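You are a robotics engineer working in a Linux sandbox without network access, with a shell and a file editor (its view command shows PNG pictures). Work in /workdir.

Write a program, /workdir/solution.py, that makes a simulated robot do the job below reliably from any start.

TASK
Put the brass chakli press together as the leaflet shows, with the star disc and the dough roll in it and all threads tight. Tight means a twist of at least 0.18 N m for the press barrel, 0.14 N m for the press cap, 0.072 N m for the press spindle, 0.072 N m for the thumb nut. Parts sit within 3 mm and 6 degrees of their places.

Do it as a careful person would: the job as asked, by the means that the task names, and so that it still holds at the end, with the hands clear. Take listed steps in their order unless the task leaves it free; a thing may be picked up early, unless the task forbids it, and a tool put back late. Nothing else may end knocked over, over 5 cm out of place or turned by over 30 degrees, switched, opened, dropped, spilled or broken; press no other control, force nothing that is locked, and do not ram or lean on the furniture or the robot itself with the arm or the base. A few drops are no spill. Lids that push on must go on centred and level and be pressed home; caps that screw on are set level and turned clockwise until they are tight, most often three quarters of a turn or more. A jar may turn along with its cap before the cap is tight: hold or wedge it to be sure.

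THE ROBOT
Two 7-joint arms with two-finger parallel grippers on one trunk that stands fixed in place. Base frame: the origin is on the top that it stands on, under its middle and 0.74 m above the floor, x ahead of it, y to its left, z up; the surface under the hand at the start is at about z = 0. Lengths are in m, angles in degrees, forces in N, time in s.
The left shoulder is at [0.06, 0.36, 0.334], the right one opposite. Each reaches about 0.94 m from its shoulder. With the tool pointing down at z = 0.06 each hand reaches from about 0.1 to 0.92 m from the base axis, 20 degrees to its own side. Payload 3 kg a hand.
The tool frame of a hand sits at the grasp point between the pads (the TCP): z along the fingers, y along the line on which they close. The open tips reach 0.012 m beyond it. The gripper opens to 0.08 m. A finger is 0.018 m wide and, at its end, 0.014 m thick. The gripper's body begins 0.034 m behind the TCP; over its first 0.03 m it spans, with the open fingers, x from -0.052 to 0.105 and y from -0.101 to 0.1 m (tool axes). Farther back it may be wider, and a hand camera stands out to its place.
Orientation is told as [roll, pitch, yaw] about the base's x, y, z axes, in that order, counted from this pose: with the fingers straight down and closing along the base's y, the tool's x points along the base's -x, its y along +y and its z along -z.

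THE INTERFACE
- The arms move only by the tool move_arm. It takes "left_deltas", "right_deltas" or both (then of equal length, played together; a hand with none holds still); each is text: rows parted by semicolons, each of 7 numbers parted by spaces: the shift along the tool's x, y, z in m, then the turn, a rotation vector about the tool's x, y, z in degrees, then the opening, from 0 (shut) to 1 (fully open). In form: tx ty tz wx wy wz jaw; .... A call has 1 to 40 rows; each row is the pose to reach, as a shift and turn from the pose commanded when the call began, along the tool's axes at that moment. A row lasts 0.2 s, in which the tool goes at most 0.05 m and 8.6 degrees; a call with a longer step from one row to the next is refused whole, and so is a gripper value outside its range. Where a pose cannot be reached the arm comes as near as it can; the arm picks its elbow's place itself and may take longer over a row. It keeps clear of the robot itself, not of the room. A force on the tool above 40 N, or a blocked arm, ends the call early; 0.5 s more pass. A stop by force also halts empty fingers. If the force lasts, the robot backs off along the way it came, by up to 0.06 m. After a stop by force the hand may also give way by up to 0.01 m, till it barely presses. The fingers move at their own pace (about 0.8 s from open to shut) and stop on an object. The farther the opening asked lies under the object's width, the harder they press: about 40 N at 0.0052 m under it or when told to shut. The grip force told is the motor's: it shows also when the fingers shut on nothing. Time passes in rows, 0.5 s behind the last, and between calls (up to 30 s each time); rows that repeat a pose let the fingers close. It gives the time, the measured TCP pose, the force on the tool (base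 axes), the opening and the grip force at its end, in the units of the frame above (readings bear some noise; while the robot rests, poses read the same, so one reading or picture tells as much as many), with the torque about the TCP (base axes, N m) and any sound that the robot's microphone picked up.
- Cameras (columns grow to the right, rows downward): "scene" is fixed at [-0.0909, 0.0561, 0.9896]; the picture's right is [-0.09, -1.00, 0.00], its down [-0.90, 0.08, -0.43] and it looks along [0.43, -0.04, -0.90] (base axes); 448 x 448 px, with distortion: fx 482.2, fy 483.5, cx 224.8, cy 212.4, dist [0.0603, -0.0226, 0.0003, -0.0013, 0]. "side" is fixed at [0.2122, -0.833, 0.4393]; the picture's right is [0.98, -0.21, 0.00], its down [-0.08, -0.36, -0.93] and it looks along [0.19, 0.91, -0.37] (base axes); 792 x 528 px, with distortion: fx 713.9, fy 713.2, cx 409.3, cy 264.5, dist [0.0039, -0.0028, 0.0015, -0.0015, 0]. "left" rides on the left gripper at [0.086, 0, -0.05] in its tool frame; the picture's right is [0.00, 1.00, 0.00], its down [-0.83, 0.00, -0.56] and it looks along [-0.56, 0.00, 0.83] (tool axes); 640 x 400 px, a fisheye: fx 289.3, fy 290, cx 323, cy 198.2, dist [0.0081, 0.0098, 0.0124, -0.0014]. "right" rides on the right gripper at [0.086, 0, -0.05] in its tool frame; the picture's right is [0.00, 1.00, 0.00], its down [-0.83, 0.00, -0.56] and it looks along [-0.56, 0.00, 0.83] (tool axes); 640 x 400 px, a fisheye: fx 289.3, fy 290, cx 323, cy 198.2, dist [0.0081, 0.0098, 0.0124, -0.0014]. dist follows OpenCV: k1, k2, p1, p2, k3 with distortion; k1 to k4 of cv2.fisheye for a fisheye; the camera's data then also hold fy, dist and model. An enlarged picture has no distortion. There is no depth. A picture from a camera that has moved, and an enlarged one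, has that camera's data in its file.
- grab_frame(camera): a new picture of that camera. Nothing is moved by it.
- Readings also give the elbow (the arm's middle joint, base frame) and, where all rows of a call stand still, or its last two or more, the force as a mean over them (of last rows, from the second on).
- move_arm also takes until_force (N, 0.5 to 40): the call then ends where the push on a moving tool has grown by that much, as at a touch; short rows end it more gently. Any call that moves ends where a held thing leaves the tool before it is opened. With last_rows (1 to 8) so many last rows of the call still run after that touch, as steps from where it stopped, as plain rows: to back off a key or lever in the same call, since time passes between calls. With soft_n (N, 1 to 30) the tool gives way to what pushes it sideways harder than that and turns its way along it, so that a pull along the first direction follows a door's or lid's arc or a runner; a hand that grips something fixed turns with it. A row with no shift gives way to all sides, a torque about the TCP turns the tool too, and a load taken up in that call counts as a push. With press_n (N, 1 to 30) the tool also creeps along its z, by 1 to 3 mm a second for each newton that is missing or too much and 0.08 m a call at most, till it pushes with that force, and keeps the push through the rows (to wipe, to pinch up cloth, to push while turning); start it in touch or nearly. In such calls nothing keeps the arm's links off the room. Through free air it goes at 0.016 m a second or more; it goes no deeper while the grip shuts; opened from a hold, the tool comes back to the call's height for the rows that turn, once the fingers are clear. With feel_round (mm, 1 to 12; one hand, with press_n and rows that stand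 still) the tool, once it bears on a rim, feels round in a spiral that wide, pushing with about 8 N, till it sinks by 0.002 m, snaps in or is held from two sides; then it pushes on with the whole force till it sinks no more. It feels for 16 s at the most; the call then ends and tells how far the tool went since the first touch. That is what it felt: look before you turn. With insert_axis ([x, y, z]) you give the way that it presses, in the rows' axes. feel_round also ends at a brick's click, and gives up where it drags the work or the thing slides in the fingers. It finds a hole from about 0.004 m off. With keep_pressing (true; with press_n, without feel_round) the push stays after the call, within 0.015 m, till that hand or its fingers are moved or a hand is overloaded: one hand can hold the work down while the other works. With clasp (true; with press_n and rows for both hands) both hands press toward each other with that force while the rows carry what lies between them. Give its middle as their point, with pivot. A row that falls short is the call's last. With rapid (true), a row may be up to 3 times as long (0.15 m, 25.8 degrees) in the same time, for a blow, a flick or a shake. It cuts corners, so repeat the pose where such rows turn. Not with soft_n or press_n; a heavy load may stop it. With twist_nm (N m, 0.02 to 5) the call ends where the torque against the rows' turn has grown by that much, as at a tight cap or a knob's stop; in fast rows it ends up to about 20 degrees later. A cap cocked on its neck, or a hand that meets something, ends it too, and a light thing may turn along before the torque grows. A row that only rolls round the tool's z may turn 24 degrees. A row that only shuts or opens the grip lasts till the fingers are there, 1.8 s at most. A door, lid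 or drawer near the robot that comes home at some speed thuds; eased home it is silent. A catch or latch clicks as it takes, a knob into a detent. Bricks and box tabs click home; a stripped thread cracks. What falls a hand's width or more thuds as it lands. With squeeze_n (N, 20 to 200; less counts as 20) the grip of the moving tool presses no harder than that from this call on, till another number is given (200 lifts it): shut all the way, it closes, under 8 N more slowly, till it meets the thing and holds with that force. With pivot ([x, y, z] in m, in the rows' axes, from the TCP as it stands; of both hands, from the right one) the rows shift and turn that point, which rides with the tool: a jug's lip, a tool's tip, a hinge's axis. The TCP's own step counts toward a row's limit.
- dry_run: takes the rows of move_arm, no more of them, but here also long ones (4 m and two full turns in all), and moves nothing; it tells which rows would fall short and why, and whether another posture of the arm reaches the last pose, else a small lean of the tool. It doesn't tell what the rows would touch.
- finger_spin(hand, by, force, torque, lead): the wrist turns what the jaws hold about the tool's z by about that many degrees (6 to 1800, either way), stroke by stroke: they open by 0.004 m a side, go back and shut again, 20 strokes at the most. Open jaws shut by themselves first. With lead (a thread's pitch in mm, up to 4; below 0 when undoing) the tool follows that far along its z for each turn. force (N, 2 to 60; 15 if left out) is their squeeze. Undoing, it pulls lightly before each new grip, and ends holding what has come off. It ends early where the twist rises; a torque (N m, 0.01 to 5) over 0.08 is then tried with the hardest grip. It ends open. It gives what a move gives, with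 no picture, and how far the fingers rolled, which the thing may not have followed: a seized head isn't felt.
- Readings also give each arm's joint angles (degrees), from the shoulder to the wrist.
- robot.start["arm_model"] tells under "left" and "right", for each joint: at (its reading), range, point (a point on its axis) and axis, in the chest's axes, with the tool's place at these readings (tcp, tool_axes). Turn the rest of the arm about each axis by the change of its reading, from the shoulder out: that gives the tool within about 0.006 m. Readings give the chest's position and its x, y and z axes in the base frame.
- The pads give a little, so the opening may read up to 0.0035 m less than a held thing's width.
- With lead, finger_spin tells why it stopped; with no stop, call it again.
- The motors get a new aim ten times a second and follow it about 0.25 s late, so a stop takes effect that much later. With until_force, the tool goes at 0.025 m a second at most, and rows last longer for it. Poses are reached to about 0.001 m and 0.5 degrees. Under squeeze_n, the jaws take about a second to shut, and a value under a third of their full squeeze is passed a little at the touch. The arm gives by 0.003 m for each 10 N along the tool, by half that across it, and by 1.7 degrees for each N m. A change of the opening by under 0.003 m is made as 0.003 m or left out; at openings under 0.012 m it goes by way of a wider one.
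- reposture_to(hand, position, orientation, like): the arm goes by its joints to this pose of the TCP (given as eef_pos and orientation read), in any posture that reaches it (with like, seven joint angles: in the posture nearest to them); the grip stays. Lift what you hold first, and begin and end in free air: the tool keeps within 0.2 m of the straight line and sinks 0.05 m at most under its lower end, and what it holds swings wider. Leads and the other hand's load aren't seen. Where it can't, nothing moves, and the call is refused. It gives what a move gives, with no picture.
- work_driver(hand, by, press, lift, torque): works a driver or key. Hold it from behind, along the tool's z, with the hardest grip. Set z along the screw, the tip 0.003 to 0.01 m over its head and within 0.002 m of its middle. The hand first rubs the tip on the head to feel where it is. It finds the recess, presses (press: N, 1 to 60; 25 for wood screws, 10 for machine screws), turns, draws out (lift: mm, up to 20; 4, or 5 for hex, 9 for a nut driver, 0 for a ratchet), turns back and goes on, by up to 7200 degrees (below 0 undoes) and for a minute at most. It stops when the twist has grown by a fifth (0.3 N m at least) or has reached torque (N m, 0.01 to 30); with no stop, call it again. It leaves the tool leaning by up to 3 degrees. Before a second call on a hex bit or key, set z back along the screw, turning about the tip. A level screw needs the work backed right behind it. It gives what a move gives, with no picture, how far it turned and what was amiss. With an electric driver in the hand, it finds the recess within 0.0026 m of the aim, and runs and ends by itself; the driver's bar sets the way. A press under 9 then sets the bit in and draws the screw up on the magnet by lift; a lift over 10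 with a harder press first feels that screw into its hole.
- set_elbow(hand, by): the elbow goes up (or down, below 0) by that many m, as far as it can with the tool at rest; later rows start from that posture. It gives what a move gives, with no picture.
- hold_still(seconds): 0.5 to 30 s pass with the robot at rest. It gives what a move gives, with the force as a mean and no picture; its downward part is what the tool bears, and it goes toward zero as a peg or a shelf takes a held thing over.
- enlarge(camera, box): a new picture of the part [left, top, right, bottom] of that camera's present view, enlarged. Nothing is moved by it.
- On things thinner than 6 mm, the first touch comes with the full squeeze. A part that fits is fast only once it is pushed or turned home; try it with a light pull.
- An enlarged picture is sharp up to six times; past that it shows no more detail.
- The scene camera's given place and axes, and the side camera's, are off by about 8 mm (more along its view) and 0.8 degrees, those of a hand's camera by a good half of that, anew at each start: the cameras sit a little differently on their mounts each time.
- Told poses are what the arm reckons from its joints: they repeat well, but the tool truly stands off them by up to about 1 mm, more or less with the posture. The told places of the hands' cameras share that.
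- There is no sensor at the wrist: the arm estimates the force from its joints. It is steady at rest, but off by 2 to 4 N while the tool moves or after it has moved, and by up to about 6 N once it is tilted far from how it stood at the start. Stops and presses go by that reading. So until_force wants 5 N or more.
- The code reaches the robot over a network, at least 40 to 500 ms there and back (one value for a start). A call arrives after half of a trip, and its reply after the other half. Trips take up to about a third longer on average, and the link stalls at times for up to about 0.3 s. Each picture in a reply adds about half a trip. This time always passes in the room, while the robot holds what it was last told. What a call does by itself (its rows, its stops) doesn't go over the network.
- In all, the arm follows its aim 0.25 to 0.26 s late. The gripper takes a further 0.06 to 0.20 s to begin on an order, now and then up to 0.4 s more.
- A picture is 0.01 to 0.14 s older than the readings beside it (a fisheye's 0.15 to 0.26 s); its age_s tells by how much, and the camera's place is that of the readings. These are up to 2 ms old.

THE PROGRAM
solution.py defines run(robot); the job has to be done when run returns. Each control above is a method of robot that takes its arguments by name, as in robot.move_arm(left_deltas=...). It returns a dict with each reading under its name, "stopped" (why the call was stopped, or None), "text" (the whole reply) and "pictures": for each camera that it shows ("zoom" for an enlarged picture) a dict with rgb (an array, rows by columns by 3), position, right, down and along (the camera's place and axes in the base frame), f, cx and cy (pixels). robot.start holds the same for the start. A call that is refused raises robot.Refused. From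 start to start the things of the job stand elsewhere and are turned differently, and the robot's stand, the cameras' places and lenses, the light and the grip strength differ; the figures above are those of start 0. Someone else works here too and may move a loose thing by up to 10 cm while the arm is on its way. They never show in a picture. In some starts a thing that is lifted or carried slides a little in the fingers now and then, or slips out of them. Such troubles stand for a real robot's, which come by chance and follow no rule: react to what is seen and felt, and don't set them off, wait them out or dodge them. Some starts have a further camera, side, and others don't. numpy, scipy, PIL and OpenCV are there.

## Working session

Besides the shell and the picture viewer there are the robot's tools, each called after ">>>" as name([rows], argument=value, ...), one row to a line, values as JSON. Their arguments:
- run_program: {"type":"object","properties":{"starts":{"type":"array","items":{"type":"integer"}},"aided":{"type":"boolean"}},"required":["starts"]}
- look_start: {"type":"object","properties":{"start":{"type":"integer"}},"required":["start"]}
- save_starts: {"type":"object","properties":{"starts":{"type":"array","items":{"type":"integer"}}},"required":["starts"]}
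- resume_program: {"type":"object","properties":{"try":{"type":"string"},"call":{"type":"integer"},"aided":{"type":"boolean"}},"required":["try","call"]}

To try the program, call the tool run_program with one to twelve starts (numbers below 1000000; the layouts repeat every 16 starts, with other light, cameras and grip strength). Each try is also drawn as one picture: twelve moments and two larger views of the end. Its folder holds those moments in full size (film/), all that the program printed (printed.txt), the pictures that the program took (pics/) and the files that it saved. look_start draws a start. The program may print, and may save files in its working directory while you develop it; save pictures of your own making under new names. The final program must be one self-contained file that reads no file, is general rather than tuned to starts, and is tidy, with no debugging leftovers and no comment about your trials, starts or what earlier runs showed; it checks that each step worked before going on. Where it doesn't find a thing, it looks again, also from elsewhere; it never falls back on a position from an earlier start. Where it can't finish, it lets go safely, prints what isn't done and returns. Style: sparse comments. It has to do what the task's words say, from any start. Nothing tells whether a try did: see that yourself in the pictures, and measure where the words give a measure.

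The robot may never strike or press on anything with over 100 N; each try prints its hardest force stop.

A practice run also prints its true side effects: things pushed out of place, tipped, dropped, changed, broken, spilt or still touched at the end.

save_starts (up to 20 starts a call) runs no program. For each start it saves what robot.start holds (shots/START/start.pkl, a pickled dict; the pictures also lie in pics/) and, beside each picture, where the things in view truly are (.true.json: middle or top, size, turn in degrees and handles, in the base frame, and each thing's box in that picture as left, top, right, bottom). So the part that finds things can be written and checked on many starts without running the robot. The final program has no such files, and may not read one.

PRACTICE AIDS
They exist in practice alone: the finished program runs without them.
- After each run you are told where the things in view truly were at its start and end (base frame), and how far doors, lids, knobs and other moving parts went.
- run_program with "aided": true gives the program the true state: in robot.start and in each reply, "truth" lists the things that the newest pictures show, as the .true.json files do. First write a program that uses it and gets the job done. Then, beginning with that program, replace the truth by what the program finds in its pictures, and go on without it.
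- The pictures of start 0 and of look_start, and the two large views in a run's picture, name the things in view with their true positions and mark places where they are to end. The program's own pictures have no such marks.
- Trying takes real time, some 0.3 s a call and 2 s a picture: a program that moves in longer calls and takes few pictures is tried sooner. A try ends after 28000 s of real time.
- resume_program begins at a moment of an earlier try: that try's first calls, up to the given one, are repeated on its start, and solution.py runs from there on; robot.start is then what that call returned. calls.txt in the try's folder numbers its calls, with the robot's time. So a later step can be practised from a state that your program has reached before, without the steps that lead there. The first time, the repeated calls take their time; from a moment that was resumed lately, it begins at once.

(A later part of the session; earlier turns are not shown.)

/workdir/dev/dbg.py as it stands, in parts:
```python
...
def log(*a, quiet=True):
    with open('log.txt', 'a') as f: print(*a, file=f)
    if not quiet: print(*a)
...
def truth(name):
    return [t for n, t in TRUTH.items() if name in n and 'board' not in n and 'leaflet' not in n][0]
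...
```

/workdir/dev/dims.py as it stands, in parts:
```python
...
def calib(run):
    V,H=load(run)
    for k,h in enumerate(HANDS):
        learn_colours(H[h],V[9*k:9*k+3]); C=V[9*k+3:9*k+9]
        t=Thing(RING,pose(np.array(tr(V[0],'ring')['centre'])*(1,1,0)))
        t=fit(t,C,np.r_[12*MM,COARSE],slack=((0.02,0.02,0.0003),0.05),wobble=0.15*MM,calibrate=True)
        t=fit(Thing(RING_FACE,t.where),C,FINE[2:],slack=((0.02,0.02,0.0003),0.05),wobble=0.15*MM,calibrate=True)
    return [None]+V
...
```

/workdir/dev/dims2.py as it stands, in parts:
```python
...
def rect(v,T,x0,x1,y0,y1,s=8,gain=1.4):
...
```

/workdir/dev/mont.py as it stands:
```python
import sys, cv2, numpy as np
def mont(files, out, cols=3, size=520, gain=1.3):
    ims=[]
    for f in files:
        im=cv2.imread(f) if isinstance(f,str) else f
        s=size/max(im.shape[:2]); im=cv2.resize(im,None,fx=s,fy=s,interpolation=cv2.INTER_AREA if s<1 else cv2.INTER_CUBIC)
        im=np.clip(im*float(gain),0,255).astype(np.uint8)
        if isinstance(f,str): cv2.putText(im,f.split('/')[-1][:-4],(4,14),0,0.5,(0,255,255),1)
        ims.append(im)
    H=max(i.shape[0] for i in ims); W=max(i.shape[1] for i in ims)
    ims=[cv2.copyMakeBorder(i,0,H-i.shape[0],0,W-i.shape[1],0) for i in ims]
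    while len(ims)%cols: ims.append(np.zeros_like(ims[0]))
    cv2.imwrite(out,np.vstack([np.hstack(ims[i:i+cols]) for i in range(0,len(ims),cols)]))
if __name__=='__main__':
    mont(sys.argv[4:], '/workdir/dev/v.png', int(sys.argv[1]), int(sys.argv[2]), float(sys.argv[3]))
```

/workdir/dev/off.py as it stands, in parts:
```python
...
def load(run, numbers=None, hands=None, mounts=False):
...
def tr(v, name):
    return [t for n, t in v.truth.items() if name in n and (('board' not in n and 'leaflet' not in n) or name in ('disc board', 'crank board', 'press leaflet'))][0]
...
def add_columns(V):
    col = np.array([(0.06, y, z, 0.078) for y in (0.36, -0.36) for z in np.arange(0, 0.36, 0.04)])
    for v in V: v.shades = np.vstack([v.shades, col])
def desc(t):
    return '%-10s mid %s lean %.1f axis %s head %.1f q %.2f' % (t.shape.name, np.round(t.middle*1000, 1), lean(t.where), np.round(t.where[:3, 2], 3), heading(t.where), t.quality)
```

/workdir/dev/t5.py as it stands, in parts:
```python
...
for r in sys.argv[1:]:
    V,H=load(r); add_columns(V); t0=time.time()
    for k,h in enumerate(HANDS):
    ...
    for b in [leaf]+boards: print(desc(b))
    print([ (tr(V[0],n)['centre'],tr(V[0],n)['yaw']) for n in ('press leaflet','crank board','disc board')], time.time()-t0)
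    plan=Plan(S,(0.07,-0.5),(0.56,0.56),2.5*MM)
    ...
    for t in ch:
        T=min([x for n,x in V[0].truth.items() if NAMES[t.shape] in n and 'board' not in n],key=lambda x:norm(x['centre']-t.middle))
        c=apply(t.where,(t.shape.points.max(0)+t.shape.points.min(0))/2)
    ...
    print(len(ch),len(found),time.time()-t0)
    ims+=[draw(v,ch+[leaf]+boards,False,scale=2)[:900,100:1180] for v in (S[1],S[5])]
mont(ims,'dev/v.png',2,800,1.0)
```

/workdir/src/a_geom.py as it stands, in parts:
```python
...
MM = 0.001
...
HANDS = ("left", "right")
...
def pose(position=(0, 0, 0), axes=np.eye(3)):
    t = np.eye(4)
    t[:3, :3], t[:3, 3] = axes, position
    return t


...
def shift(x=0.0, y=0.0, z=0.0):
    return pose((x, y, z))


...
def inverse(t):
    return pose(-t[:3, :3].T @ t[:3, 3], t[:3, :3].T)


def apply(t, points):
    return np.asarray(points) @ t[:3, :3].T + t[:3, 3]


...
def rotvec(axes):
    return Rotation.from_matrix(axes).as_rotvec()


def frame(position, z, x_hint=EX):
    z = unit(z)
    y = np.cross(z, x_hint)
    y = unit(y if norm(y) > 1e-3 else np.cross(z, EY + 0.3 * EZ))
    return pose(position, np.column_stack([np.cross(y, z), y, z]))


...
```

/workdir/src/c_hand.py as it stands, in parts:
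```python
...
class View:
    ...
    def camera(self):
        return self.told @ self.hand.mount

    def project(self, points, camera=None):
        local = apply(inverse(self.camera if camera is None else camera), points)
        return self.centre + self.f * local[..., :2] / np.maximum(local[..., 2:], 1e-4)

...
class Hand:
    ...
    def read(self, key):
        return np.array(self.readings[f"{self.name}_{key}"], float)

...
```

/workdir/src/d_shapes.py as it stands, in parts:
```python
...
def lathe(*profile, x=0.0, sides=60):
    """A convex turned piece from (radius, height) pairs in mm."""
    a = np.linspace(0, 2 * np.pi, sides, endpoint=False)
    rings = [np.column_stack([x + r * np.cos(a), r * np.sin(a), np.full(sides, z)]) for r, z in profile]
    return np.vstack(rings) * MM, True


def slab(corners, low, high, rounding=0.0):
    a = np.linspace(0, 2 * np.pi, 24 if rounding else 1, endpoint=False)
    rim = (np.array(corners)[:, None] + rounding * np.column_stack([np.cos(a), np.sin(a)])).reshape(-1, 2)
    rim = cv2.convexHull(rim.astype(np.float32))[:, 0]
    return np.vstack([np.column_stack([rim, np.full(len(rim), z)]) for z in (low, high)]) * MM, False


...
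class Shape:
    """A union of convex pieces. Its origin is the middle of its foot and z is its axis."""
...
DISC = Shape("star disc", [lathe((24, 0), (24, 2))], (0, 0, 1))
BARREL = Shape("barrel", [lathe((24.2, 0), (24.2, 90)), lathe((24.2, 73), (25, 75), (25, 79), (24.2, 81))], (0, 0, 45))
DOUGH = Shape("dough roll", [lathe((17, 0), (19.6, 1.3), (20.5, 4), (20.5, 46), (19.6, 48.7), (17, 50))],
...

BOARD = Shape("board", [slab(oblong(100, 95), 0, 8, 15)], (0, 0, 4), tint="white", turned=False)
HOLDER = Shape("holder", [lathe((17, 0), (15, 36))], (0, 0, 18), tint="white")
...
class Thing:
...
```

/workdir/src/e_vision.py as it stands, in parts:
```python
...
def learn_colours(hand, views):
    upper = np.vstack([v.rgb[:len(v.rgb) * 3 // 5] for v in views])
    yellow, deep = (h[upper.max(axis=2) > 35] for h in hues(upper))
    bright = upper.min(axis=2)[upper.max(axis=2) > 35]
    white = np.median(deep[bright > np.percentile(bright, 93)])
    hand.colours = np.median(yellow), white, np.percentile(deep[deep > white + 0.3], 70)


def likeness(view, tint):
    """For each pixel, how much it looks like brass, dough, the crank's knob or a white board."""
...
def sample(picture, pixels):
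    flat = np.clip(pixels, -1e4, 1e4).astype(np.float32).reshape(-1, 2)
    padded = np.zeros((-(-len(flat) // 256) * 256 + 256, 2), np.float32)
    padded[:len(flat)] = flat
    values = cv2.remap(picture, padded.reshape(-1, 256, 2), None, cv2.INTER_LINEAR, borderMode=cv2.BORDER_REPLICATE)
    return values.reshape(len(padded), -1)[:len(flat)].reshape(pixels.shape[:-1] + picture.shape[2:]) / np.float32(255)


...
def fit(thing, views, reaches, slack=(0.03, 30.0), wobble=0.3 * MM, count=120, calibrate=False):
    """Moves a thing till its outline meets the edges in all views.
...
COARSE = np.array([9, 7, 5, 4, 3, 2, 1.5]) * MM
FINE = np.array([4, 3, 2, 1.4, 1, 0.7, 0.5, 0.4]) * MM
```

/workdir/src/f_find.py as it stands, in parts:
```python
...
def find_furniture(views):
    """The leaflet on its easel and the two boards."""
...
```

View /workdir/dev/v.png

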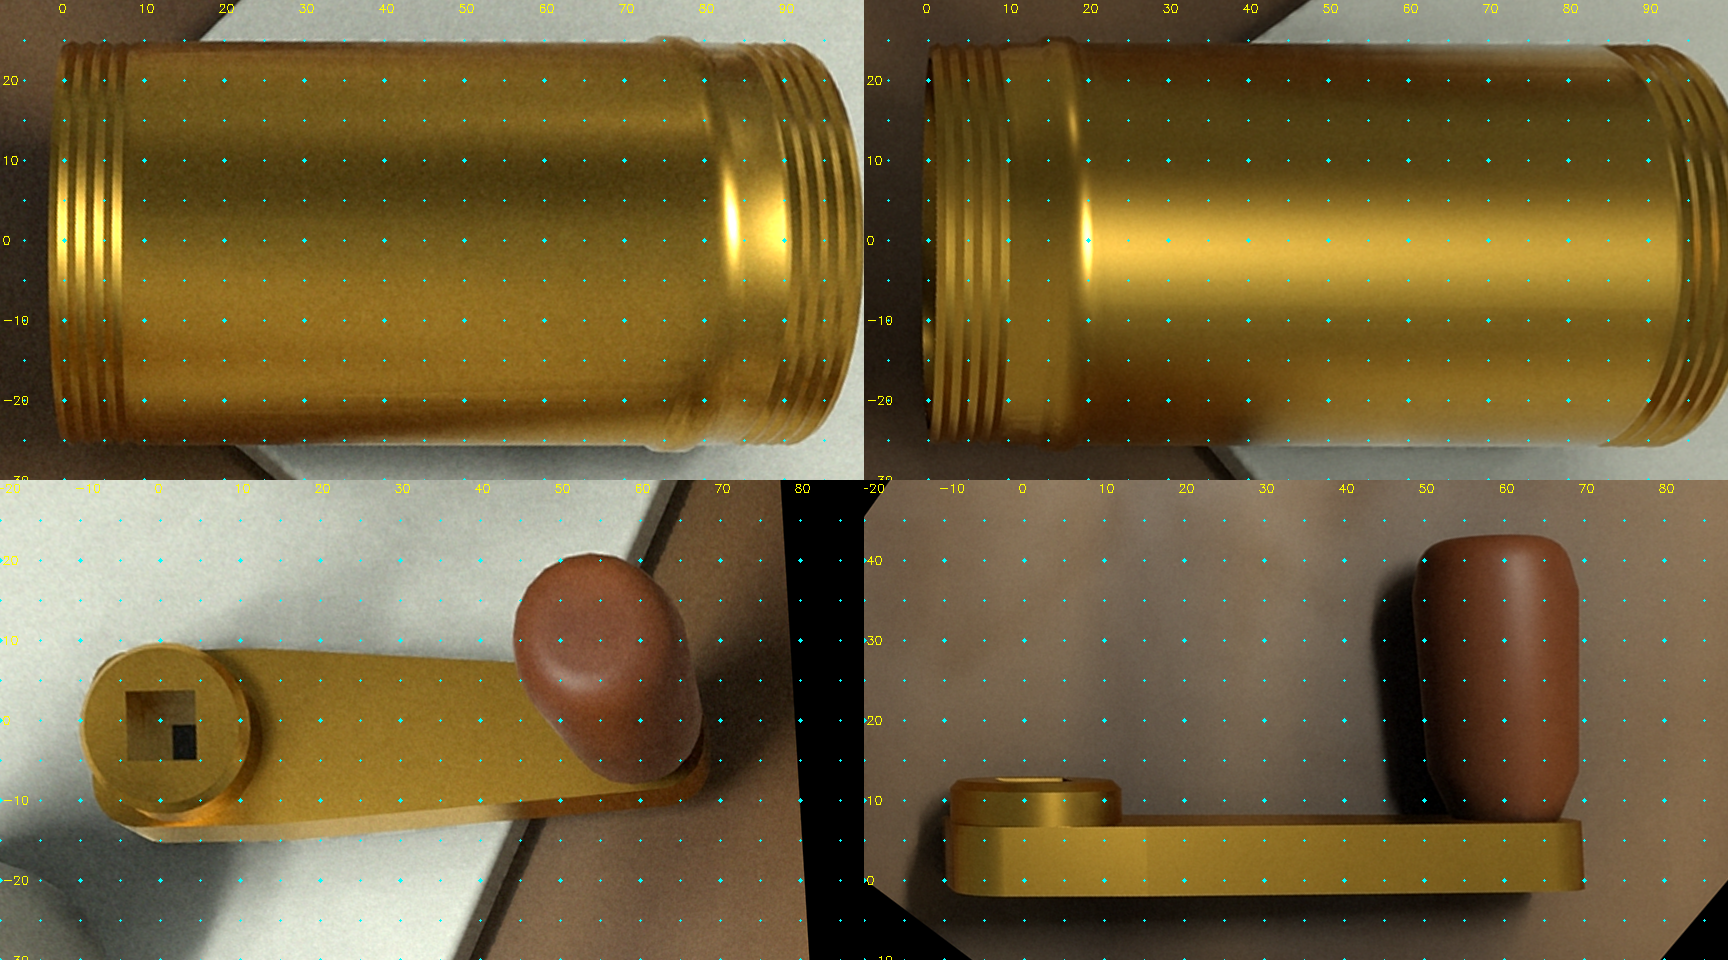

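View /workdir/dev/v1.png

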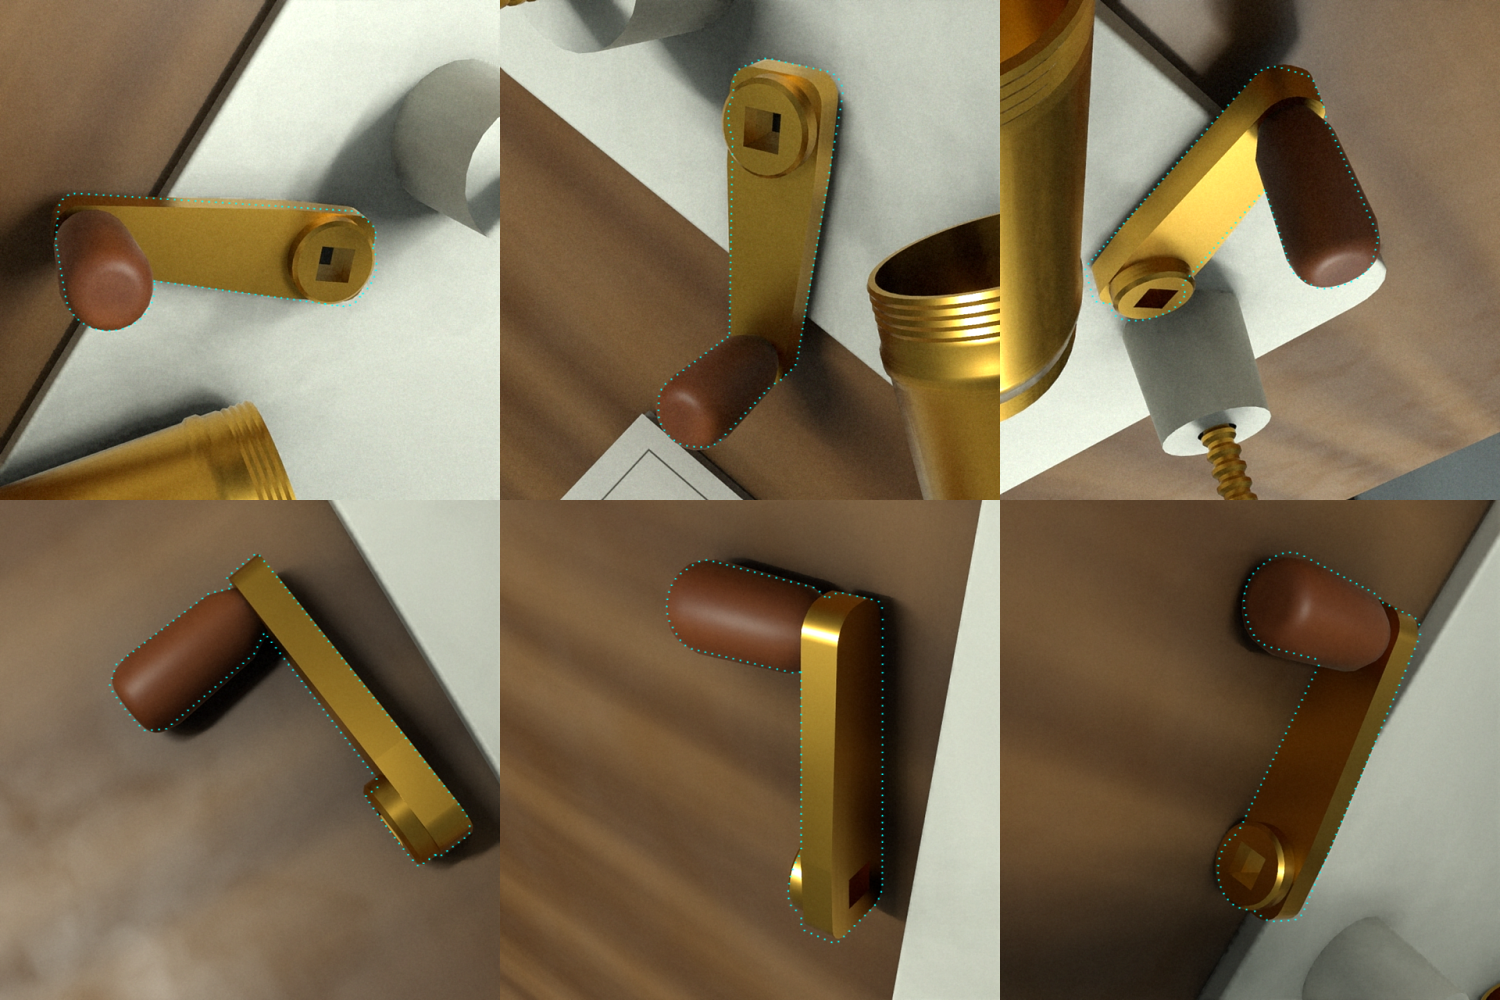

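```bash
cd /workdir && python3 - <<'EOF'
s=open('src/d_shapes.py').read()
a=s.index('BARREL = Shape'); b=s.index('BOARD = Shape')
s=s[:a]+'''BARREL = Shape("barrel", [lathe((24.6, 0), (25, 8), (25, 82), (24.6, 90))], (0, 0, 45))
DOUGH = Shape("dough roll", [lathe((17.5, 0), (19.5, 2.6), (20.4, 25), (19.5, 47.3), (17.8, 49.6))],
              (0, 0, 25), tint="dough")
PISTON = Shape("piston", [lathe((21.5, 0), (21.5, 2.4), (7, 4)), lathe((7, 4), (7, 31.5), (6, 32.5), sides=36)],
               (0, 0, 8.5))
CAP = Shape("cap", [lathe((29, 0), (29, 13.1), (27.4, 14.7)), lathe((11, 14.7), (11, 27), sides=36)], (0, 0, 11))
SPINDLE_HEAD = [lathe((9, 70), (9, 82), sides=36), lathe((4.96, 82), (4.96, 93.5), sides=24),
                lathe((2.9, 93.5), (2.9, 101.4), sides=24)]
SPINDLE = Shape("spindle", [lathe((4.9, 0), (4.9, 70), sides=24), *SPINDLE_HEAD], (0, 0, 56))
KNOB_PIECE = lathe((6, 8), (8.3, 13.5), (9, 37), (8.3, 40.5), (6, 43), x=60, sides=36)
KNOB = Shape("knob", [KNOB_PIECE], (60, 0, 25))
CRANK = Shape("crank", [slab([(x, side * y) for side in (-1, 1) for x, y in ((-4.3, 6), (12, 5.6), (62, 2.6))], 0, 8, 5),
                        lathe((9.8, 8), (9.8, 11.8), (8.6, 13), sides=36), KNOB_PIECE], (28, 0, 7), turned=False)
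NUT = Shape("thumb nut", [lathe((8, 0), (8, 4.2), sides=36), lathe((11.5, 4.2), (11.5, 12.8), (8.9, 17), sides=36)],
            (0, 0, 9.5))

'''+s[b:]
open('src/d_shapes.py','w').write(s)
s=open('dev/t5.py').read()
s=s.replace("V,H=load(r); add_columns(V); t0","V,H=load(r,range(1,19)); t0")
s=s.replace("print([ (tr(V[0],n)['centre'],tr(V[0],n)['yaw']) for n in ('press leaflet','crank board','disc board')], time.time()-t0)","print([ (t['centre'],t['yaw']) for n,t in V[-1].truth.items() if 'board' in n or 'press leaf' in n], time.time()-t0)")
s=s.replace("for n,x in V[0].truth.items()","for n,x in V[-1].truth.items()")
s=s.replace("[:900,100:1180]","")
open('dev/t5.py','w').write(s)
EOF
python3 dev/t5.py 006_start12 006_start9 006_start0 006_start5 006_start8 2>&1 | grep -v "^leaflet\|^board\|^\[(" | cut -c1-190
```

```text
ring       mid [285.2  32.5   6. ] lean 0.0 axis [-0.  0.  1.] head -0.0 q 0.86 per view [[-0.2, 0.1, -0.1], [-0.2, -0.2, -1.1], [-0.1, 0.2, 0.3], [-0.1, -0.2, 0.4], [0.2, -0.2, -0.2], [0.1,
ring       mid [283.6  31.7   6. ] lean 0.0 axis [ 0. -0.  1.] head -0.0 q 0.88 per view [[0.1, 0.1, 0.1], [-0.1, 0.2, 0.3], [-0.1, -0.0, -0.2], [0.2, -0.1, -0.2], [0.0, -0.1, 0.1], [0.1, -0
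  dough roll q 0.97 err [-1.  1. -1.] lean 180/0  elsewhere [0.29] rivals [(0.95, 'dough roll', 0), (0.16, 'piston', 158)]
  piston     q 0.80 err [-1.  1. -0.] lean 0/0  elsewhere [0.32] rivals [(0.19, 'star disc', 10), (0.17, 'piston', 126)]
  star disc  q 0.70 err [-1.  2.  0.] lean 3/0  elsewhere [0.7] rivals [(0.7, 'star disc', 3), (0.32, 'piston', 13)]
  star disc  q 0.70 err [-1.  2.  0.] lean 3/0  elsewhere [0.7] rivals [(0.7, 'star disc', 3), (0.26, 'dough roll', 9)]
  star disc  q 0.70 err [-0.  2.  0.] lean 2/0  elsewhere [0.7] rivals [(0.61, 'star disc', 2), (0.2, 'thumb nut', 4)]
5 103 16.720855474472046
ring       mid [285.   32.5   6. ] lean 0.0 axis [-0.  0.  1.] head -0.0 q 0.87 per view [[0.0, 0.1, -0.3], [0.0, -0.1, -0.8], [-0.0, 0.1, 0.8], [-0.1, -0.1, 0.2], [-0.1, -0.1, -0.0], [-0.0,
ring       mid [284.4  30.9   6. ] lean 0.0 axis [-0. -0.  1.] head -0.0 q 0.91 per view [[0.0, 0.1, -0.3], [-0.1, -0.1, 0.8], [-0.0, -0.1, 0.1], [-0.0, -0.0, 0.1], [0.0, -0.0, -0.0], [-0.1,
  dough roll q 0.97 err [-0.  2.  1.] lean 0/0  elsewhere [0.28] rivals [(0.96, 'dough roll', 180), (0.33, 'star disc', 38)]
  ring       q 0.89 err [-1.  2. -0.] lean 1/0  elsewhere [0.08] rivals [(0.73, 'ring', 177), (0.61, 'cap', 2)]
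  piston     q 0.86 err [0. 2. 1.] lean 1/0  elsewhere [0.29] rivals [(0.36, 'star disc', 10), (0.34, 'star disc', 13)]
  star disc  q 0.70 err [-0.  1.  2.] lean 2/0  elsewhere [0.7] rivals [(0.7, 'star disc', 3), (0.28, 'dough roll', 10)]
  star disc  q 0.70 err [-0.  1.  2.] lean 2/0  elsewhere [0.7] rivals [(0.7, 'star disc', 2), (0.27, 'dough roll', 170)]
  star disc  q 0.70 err [-0.  1.  2.] lean 3/0  elsewhere [0.7] rivals [(0.7, 'star disc', 2), (0.28, 'dough roll', 10)]
  thumb nut  q 0.75 err [-1.  0.  0.] lean 89/90  elsewhere [0.25] rivals [(0.52, 'thumb nut', 123), (0.51, 'thumb nut', 43)]
  barrel     q 0.33 err [-0.  1.  1.] lean 90/90  elsewhere [0.11] rivals [(0.1, 'cap', 167), (0.07, 'crank', 164)]
8 97 16.06914472579956
ring       mid [236.6  30.    6. ] lean 0.0 axis [0. 0. 1.] head 0.0 q 0.91 per view [[0.0, 0.0, 0.5], [0.1, -0.2, -1.0], [-0.1, -0.0, -0.0], [-0.0, -0.1, 0.1], [0.1, -0.0, -0.1], [-0.0, 0.1
ring       mid [235.4  31.5   6. ] lean 0.0 axis [ 0. -0.  1.] head 0.0 q 0.95 per view [[0.2, -0.1, 0.4], [0.0, 0.0, 0.8], [0.0, -0.0, -0.8], [0.1, -0.1, -0.4], [-0.0, -0.0, 0.1], [0.0, -0.
  dough roll q 0.99 err [ 1. -0. -1.] lean 180/0  elsewhere [0.28] rivals [(0.98, 'dough roll', 0), (0.29, 'star disc', 35)]
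  piston     q 0.90 err [ 2. -1.  1.] lean 1/0  elsewhere [0.35] rivals [(0.35, 'star disc', 11), (0.21, 'piston', 118)]
  ring       q 0.80 err [2. 0. 1.] lean 1/0  elsewhere [0.28] rivals [(0.58, 'ring', 174), (0.58, 'cap', 3)]
  star disc  q 0.70 err [ 1.  0. -0.] lean 0/0  elsewhere [0.7] rivals [(0.7, 'star disc', 0), (0.35, 'piston', 21)]
  star disc  q 0.70 err [ 1.  0. -0.] lean 0/0  elsewhere [0.7] rivals [(0.7, 'star disc', 0), (0.35, 'piston', 21)]
  star disc  q 0.70 err [1. 0. 0.] lean 2/0  elsewhere [0.7] rivals [(0.22, 'thumb nut', 115), (0.22, 'thumb nut', 64)]
  barrel     q 0.61 err [ 1.  2. -0.] lean 89/90  elsewhere [0.09] rivals [(0.29, 'barrel', 90), (0.28, 'barrel', 90)]
  cap        q 0.49 err [-0.  2. -2.] lean 10/11  elsewhere [0.58] rivals [(0.28, 'ring', 171), (0.28, 'ring', 9)]
  spindle    q 0.38 err [ 1.  1. -0.] lean 0/0  elsewhere [0.06] rivals []
  thumb nut  q 0.46 err [1. 2. 0.] lean 47/0  elsewhere [0.42] rivals [(0.46, 'thumb nut', 132), (0.44, 'thumb nut', 96)]
10 96 16.382441520690918
ring       mid [286.8  30.    6. ] lean 0.0 axis [-0.  0.  1.] head -0.0 q 0.85 per view [[0.2, 0.0, -0.2], [0.1, -0.3, -0.6], [0.1, -0.1, -0.3], [-0.2, 0.1, 0.4], [-0.1, -0.1, -0.1], [-0.2,
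ring       mid [285.7  31.    6. ] lean 0.0 axis [-0.  0.  1.] head -0.0 q 0.85 per view [[-0.0, -0.0, -0.2], [0.0, -0.1, 0.2], [0.1, 0.0, -0.1], [-0.2, 0.0, 0.3], [0.0, 0.1, -0.1], [-0.1, 0
  dough roll q 0.99 err [ 1. -0.  0.] lean 88/94  elsewhere [0.28] rivals [(0.99, 'dough roll', 88), (0.46, 'dough roll', 173)]
  piston     q 0.77 err [ 1. -0.  1.] lean 21/22  elsewhere [0.19] rivals [(0.32, 'thumb nut', 8), (0.3, 'piston', 124)]
  star disc  q 0.70 err [ 1. -0.  1.] lean 2/0  elsewhere [0.7] rivals [(0.7, 'star disc', 2), (0.28, 'dough roll', 8)]
  star disc  q 0.70 err [ 1. -0.  1.] lean 1/0  elsewhere [0.7] rivals [(0.7, 'star disc', 1), (0.28, 'dough roll', 171)]
  star disc  q 0.70 err [ 1. -0.  1.] lean 1/0  elsewhere [0.7] rivals [(0.7, 'star disc', 1), (0.28, 'dough roll', 11)]
  thumb nut  q 0.31 err [1. 2. 1.] lean 89/90  elsewhere [0.32] rivals [(0.26, 'thumb nut', 119), (0.24, 'thumb nut', 161)]
6 99 15.339863777160645
ring       mid [236.2 -19.8   6. ] lean 0.0 axis [0. 0. 1.] head -0.0 q 0.80 per view [[-0.2, 0.1, -1.1], [-0.0, -0.2, -1.3], [0.0, 0.2, -0.1], [0.0, -0.1, 0.2], [-0.1, -0.1, 0.0], [0.1, -0.
ring       mid [235.8 -18.9   6. ] lean 0.0 axis [-0. -0.  1.] head 0.0 q 0.80 per view [[-0.1, -0.0, -0.5], [0.1, -0.3, 0.6], [0.2, 0.1, -0.8], [-0.1, 0.0, 0.1], [0.1, -0.1, 0.3], [-0.2, -0
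  dough roll q 0.95 err [2. 0. 0.] lean 180/0  elsewhere [0.29] rivals [(0.95, 'dough roll', 0), (0.21, 'star disc', 24)]
  ring       q 0.87 err [2. 1. 0.] lean 2/0  elsewhere [0.4] rivals [(0.61, 'ring', 177), (0.61, 'cap', 3)]
  piston     q 0.88 err [ 1. -0.  0.] lean 0/0  elsewhere [0.16] rivals [(0.24, 'thumb nut', 5), (0.19, 'dough roll', 161)]
  cap        q 0.72 err [ 1.  2. -1.] lean 18/16  elsewhere [0.61] rivals [(0.4, 'ring', 162), (0.39, 'ring', 18)]
  star disc  q 0.70 err [1. 0. 1.] lean 2/0  elsewhere [0.69] rivals [(0.29, 'dough roll', 11), (0.27, 'dough roll', 169)]
  barrel     q 0.62 err [ 1.  1. -1.] lean 90/90  elsewhere [0.08] rivals [(0.41, 'barrel', 90), (0.31, 'barrel', 90)]
  star disc  q 0.69 err [2. 0. 1.] lean 1/0  elsewhere [0.7] rivals [(0.26, 'thumb nut', 90), (0.23, 'thumb nut', 117)]
  star disc  q 0.69 err [ 2. -0.  1.] lean 0/0  elsewhere [0.7] rivals [(0.69, 'star disc', 0), (0.22, 'dough roll', 174)]
  thumb nut  q 0.55 err [ 1.  1. -1.] lean 121/0  elsewhere [0.34] rivals [(0.51, 'thumb nut', 168), (0.5, 'thumb nut', 7)]
  spindle    q 0.36 err [ 1.  1. -1.] lean 0/0  elsewhere [0.21] rivals []
10 93 16.92699408531189
```

```bash
cd /workdir && cat > dev/t6.py <<'EOF'
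exec(open('/workdir/dev/off.py').read())
ims=[]
for r in sys.argv[1:]:
    V,H=load(r,range(1,19))
    for k,h in enumerate(HANDS):
        learn_colours(H[h],V[9*k:9*k+3]); print(r,h,np.round(H[h].colours,2))
    ims+=[np.clip(v.rgb[:,:,::-1]*1.3,0,255).astype(np.uint8) for v in V[9:12]]+[cv2.cvtColor(likeness(v,'crank'),cv2.COLOR_GRAY2BGR) for v in V[9:12]]
mont(ims,'dev/v.png',3,560,1.0)
EOF
python3 dev/t6.py 006_start12 006_start5
```

```text
006_start12 left [0.09 0.09 0.67]
006_start12 right [0.08 0.05 0.61]
006_start5 left [0.12 0.06 0.64]
006_start5 right [0.13 0.05 0.6 ]
```

View /workdir/dev/v.png

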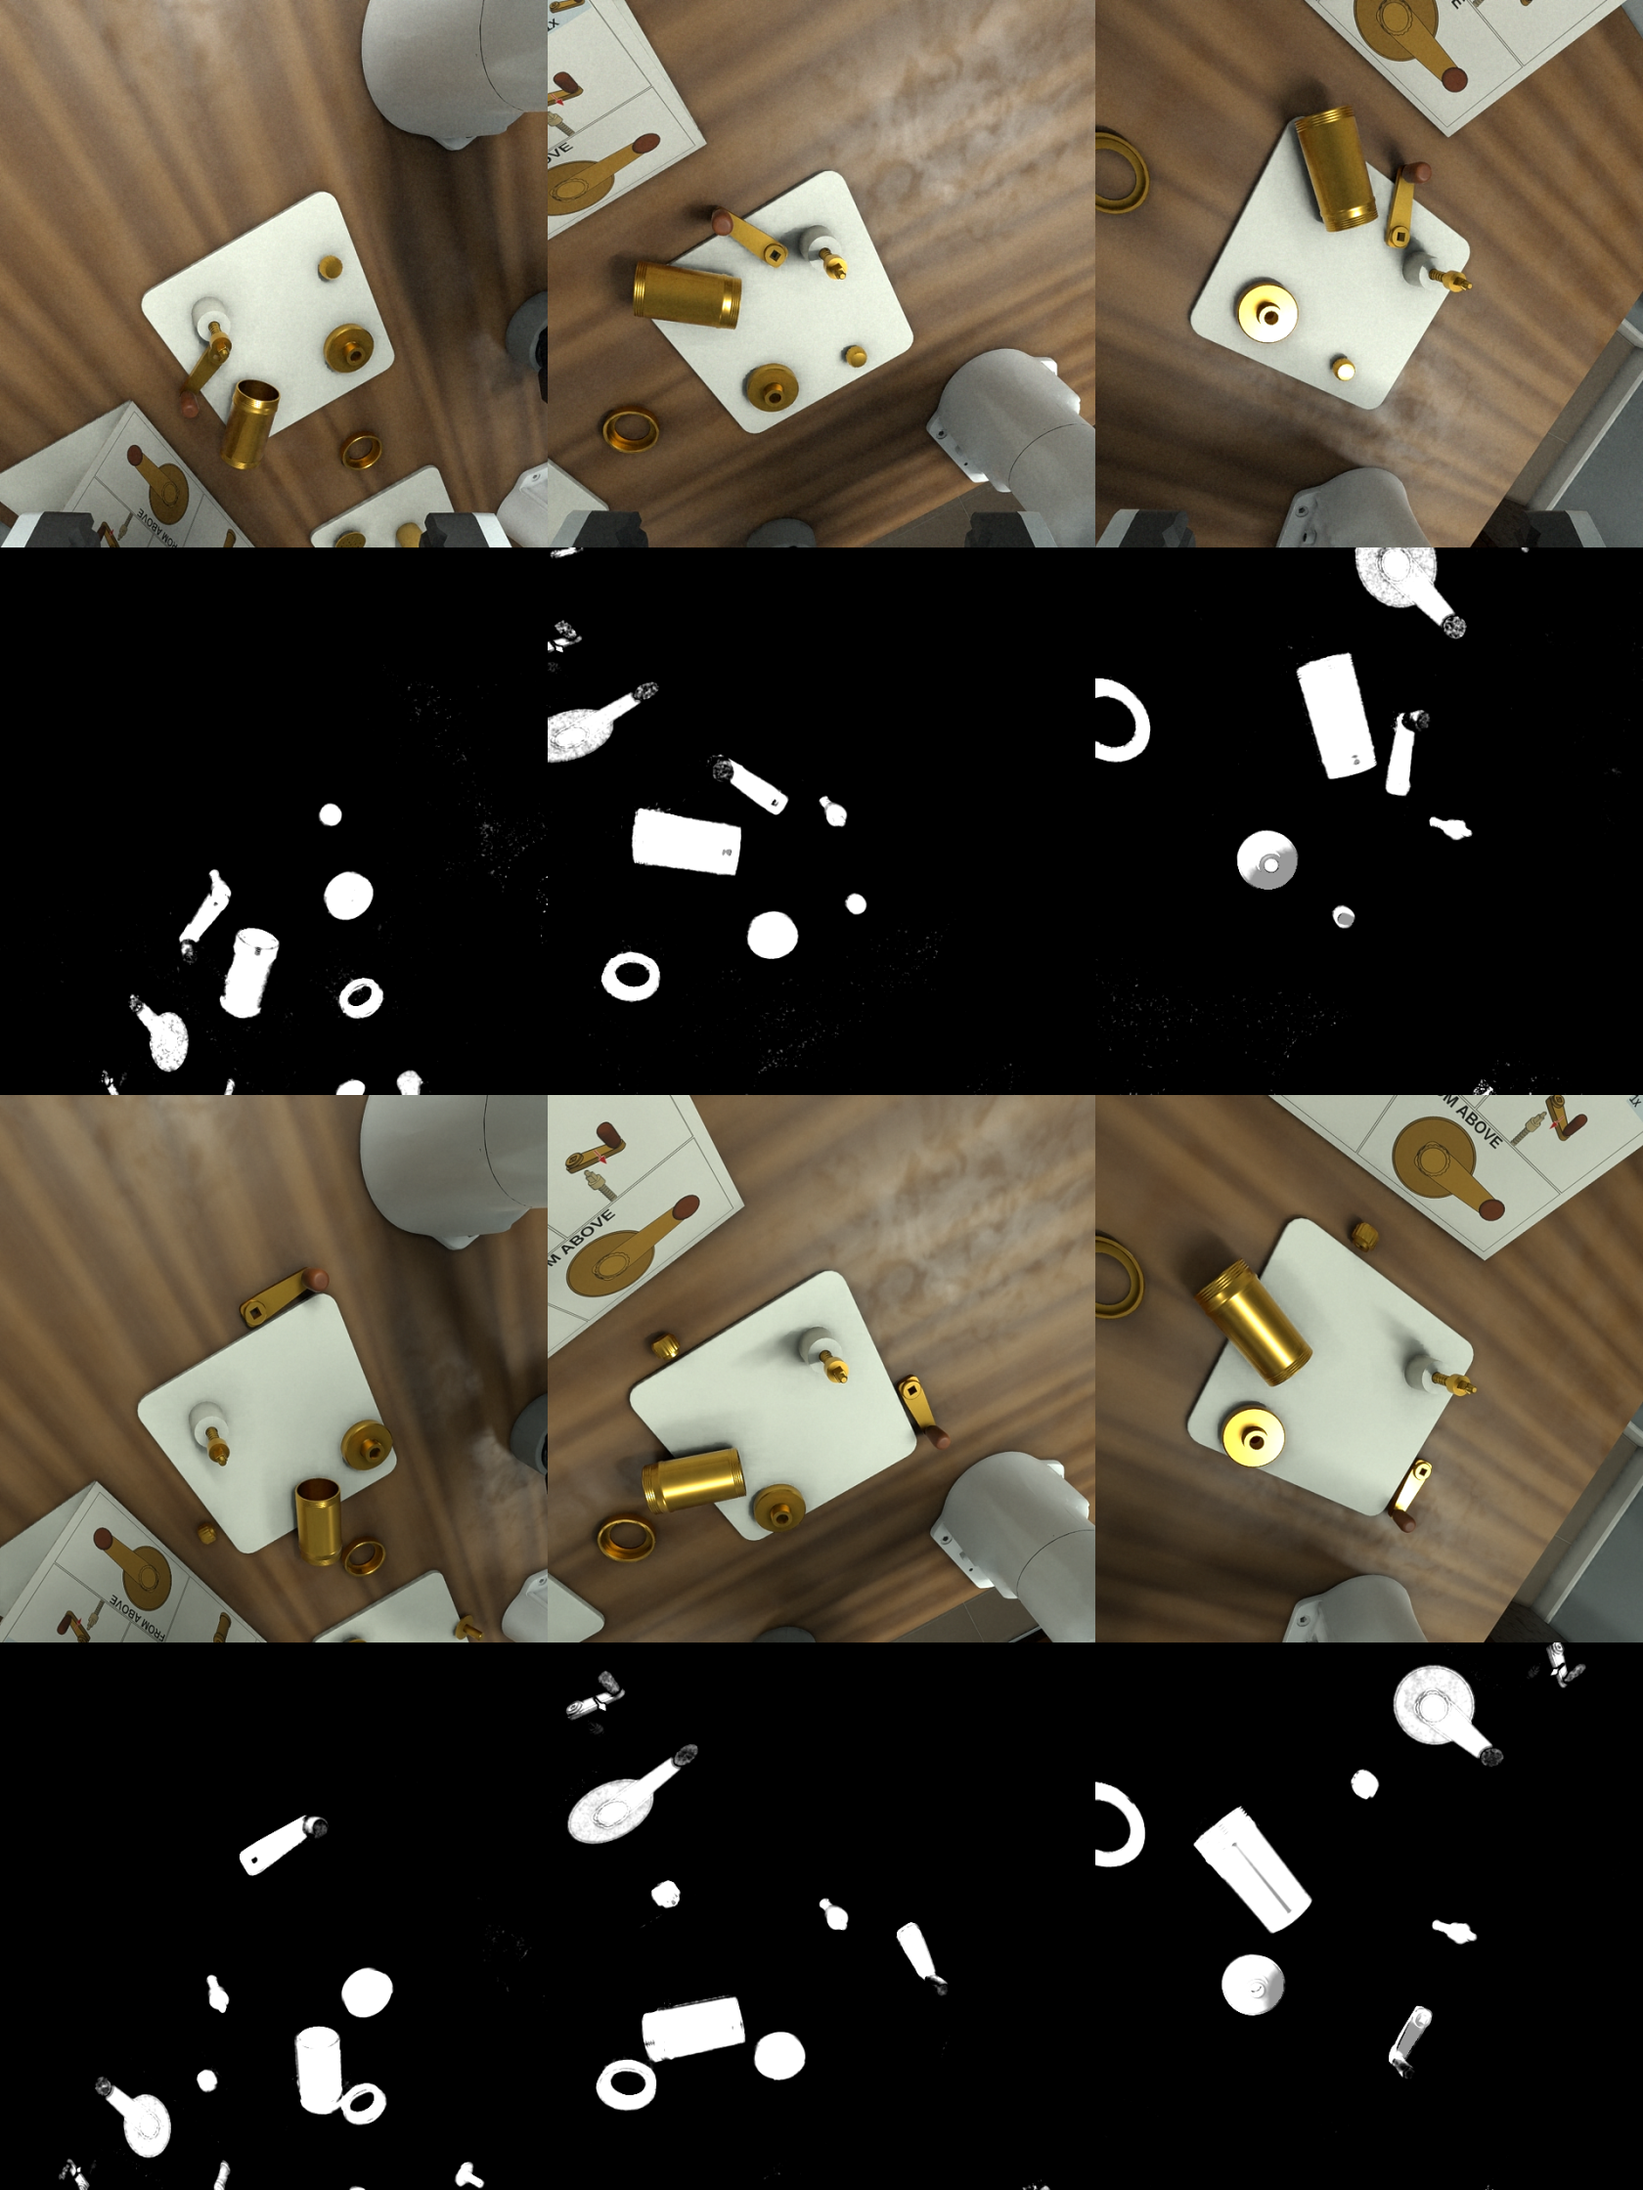

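```bash
cd /workdir && cat > dev/t6.py <<'EOF'
exec(open('/workdir/dev/dims.py').read().split("if __name__")[0])
for r in sys.argv[1:]:
    V=calib(r)
    for n in ('cap','nut'):
        sh={'cap':CAP,'nut':NUT}[n]; c=np.array(tr(V[18],n)['centre']); t=Thing(sh,pose((c[0],c[1],0.008)))
        for v in V[10:13]:
            f=fit(t,[v],COARSE,slack=((0.02,0.02,0.0001),0.01),wobble=1e-6); print(r,n,np.round((f.middle-t.middle)*1000,1),round(f.quality,2), np.round(v.camera[:3,3],3), v.f)
    print(np.round(V[10].hand.mount[:3,3]*1000,1),np.round(np.degrees(rotvec(V[10].hand.mount[:3,:3])),2))
    S=V[1:4]+V[10:13]
    leaf,boards=find_furniture(S)
    for b in [leaf]+boards: print(desc(b))
    print([ (t['centre'],t['yaw']) for n,t in V[-1].truth.items() if 'board' in n or 'press leaf' in n])
EOF
python3 dev/t6.py 006_start12; grep -A1 -B1 "view 1[012]$" runs/006_start12/log.txt | cut -c1-200
```

```text
006_start12 cap [ 2.1  1.9 -0. ] 0.88 [ 0.325 -0.423  0.451] 531.5
006_start12 cap [ 2.2  3.7 -0. ] 0.9 [ 0.503 -0.224  0.451] 528.2
006_start12 cap [-4.   0.2 -0. ] 0.47 [ 0.302 -0.018  0.452] 529.2
006_start12 nut [ 1.1  2.3 -0. ] 0.92 [ 0.325 -0.423  0.451] 531.5
006_start12 nut [ 0.3  4.3 -0. ] 0.93 [ 0.503 -0.224  0.451] 528.2
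006_start12 nut [-2.4  4.6 -0. ] 0.78 [ 0.302 -0.018  0.452] 529.2
[  4.8   0.6 -11.7] [-0.26 -0.03  0.03]
leaflet    mid [ 288.6 -135.8    0. ] lean 0.0 axis [-0.  0.  1.] head -0.2 q 0.17
board      mid [303.8 246.3   3.9] lean 0.0 axis [-0.  0.  1.] head -89.7 q 0.85
board      mid [505.  -90.8   4. ] lean 0.0 axis [-0. -0.  1.] head -91.4 q 0.14
[([0.581, 0.002, 0.133], -91.0), ([0.305, -0.185, 0.022], -90.0), ([0.305, 0.245, 0.011], -90.0)]
   #30 reposture_to   -> r t39.7 p[0.354, -0.3401, 0.3855] o[15.1, 4.1, 64.6] F[0.4, -1.1, 0.1] Tz-0.17 gap0.0801 g0 q[2, -38, 0, 144, 3, 89, -63]  {'head pan, tilt': [12.6, 68.8]}
   #31 view 10
   #32 reposture_to   -> r t42.3 p[0.4205, -0.191, 0.3873] o[12.1, 2.7, 153.0] F[0.4, -0.2, -0.5] Tz0.01 gap0.0801 g0 q[18, -24, 10, 133, -5, 78, -124]  {'head pan, tilt': [12.6, 68.8]}
   #33 view 11
   #34 reposture_to   -> r t44.3 p[0.2494, -0.0803, 0.3786] o[21.5, 10.7, -143.2] F[0.0, -0.6, 0.1] Tz-0.05 gap0.0801 g0 q[49, -42, 16, 150, -14, 70, -149]  {'head pan, tilt': [12.6, 68.8]}
   #35 view 12
   #36 reposture_to   -> r t46.3 p[0.2852, 0.0298, 0.2471] o[0.2, 0.0, -179.8] F[-0.6, -1.9, 0.1] Tz-0.07 gap0.0801 g0 q[41, -10, 19, 143, 5, 47, -124]  {'head pan, tilt': [12.6, 68.8]}
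```

```bash
cd /workdir && cat > dev/t7.py <<'EOF'
exec(open('/workdir/dev/dims2.py').read().split("if 1:")[0])
ims=[]
for V in (A,B):
    for n in ('star','sieve','ribbon'):
        c=np.array(tr(V[18],n)['centre']); t=fit(Thing(DISC,pose(c)@shift(z=-0.001)),V[1:4],COARSE,slack=(0.01,1))
        ims.append(rect(V[2],t.where@shift(z=0.002),-26,26,-26,26,5))
        v=V[2]; v2=replace(v,rgb=cv2.cvtColor(likeness(v,'brass'),cv2.COLOR_GRAY2BGR)); ims.append(rect(v2,t.where@shift(z=0.002),-26,26,-26,26,5,1))
mont(ims,'dev/v.png',6,260,1.0)
def bead(thing, view):
    eye = apply(inverse(thing.where), view.camera[:3, 3])
    around = np.arctan2(eye[1], eye[0]) + np.radians(np.arange(-50, 51, 4))
    out=[]
    for z in (np.arange(10.5,21,0.5), 90-np.arange(10.5,21,0.5)):
        P=np.stack(np.broadcast_arrays(25*np.cos(around)[:,None],25*np.sin(around)[:,None],z[None]),-1)*MM
        g=np.log(sample(cv2.GaussianBlur(view.rgb,(0,0),1),view.project(apply(thing.where,P))).sum(-1)+0.05)
        g=cv2.blur(g,(1,5))
        out.append(np.mean(np.abs(g[:,4:]-2*g[:,2:-2]+g[:,:-4])))
    return np.round(out,3)
for V,ax in ((A,(-0.666,-0.746,0)),(B,(0.801,0.599,0))):
    c=np.array(tr(V[1],'barrel')['centre']); t=fit(Thing(BARREL,frame(c,ax)@shift(z=-0.045)),V[19:24],np.r_[COARSE,FINE]); print(desc(t),[bead(t,v).tolist() for v in V[19:24]])
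    t=fit(t,V[10:13],COARSE); print([bead(t,v).tolist() for v in V[10:13]])
EOF
python3 dev/t7.py
```

```text
barrel     mid [ 385.9 -119.4   32.5] lean 90.1 axis [-0.667 -0.745 -0.003] head -41.9 q 0.64 [[0.017000000923871994, 0.11299999803304672], [0.01600000075995922, 0.11400000005960464], [0.02199999988079071, 0.07999999821186066], [0.013000000268220901, 0.08500000089406967], [0.013000000268220901, 0.061000000685453415]]
[[0.006000000052154064, 0.04100000113248825], [0.008999999612569809, 0.054999999701976776], [0.012000000104308128, 0.05900000035762787]]
barrel     mid [ 399.3 -100.3   32.9] lean 89.8 axis [0.799 0.601 0.004] head -53.0 q 0.61 [[0.010999999940395355, 0.12600000202655792], [0.008999999612569809, 0.11800000071525574], [0.010999999940395355, 0.07400000095367432], [0.014000000432133675, 0.050999999046325684], [0.007000000216066837, 0.11100000143051147]]
[[0.01899999938905239, 0.027000000700354576], [0.006000000052154064, 0.08500000089406967], [0.007000000216066837, 0.0820000022649765]]
```

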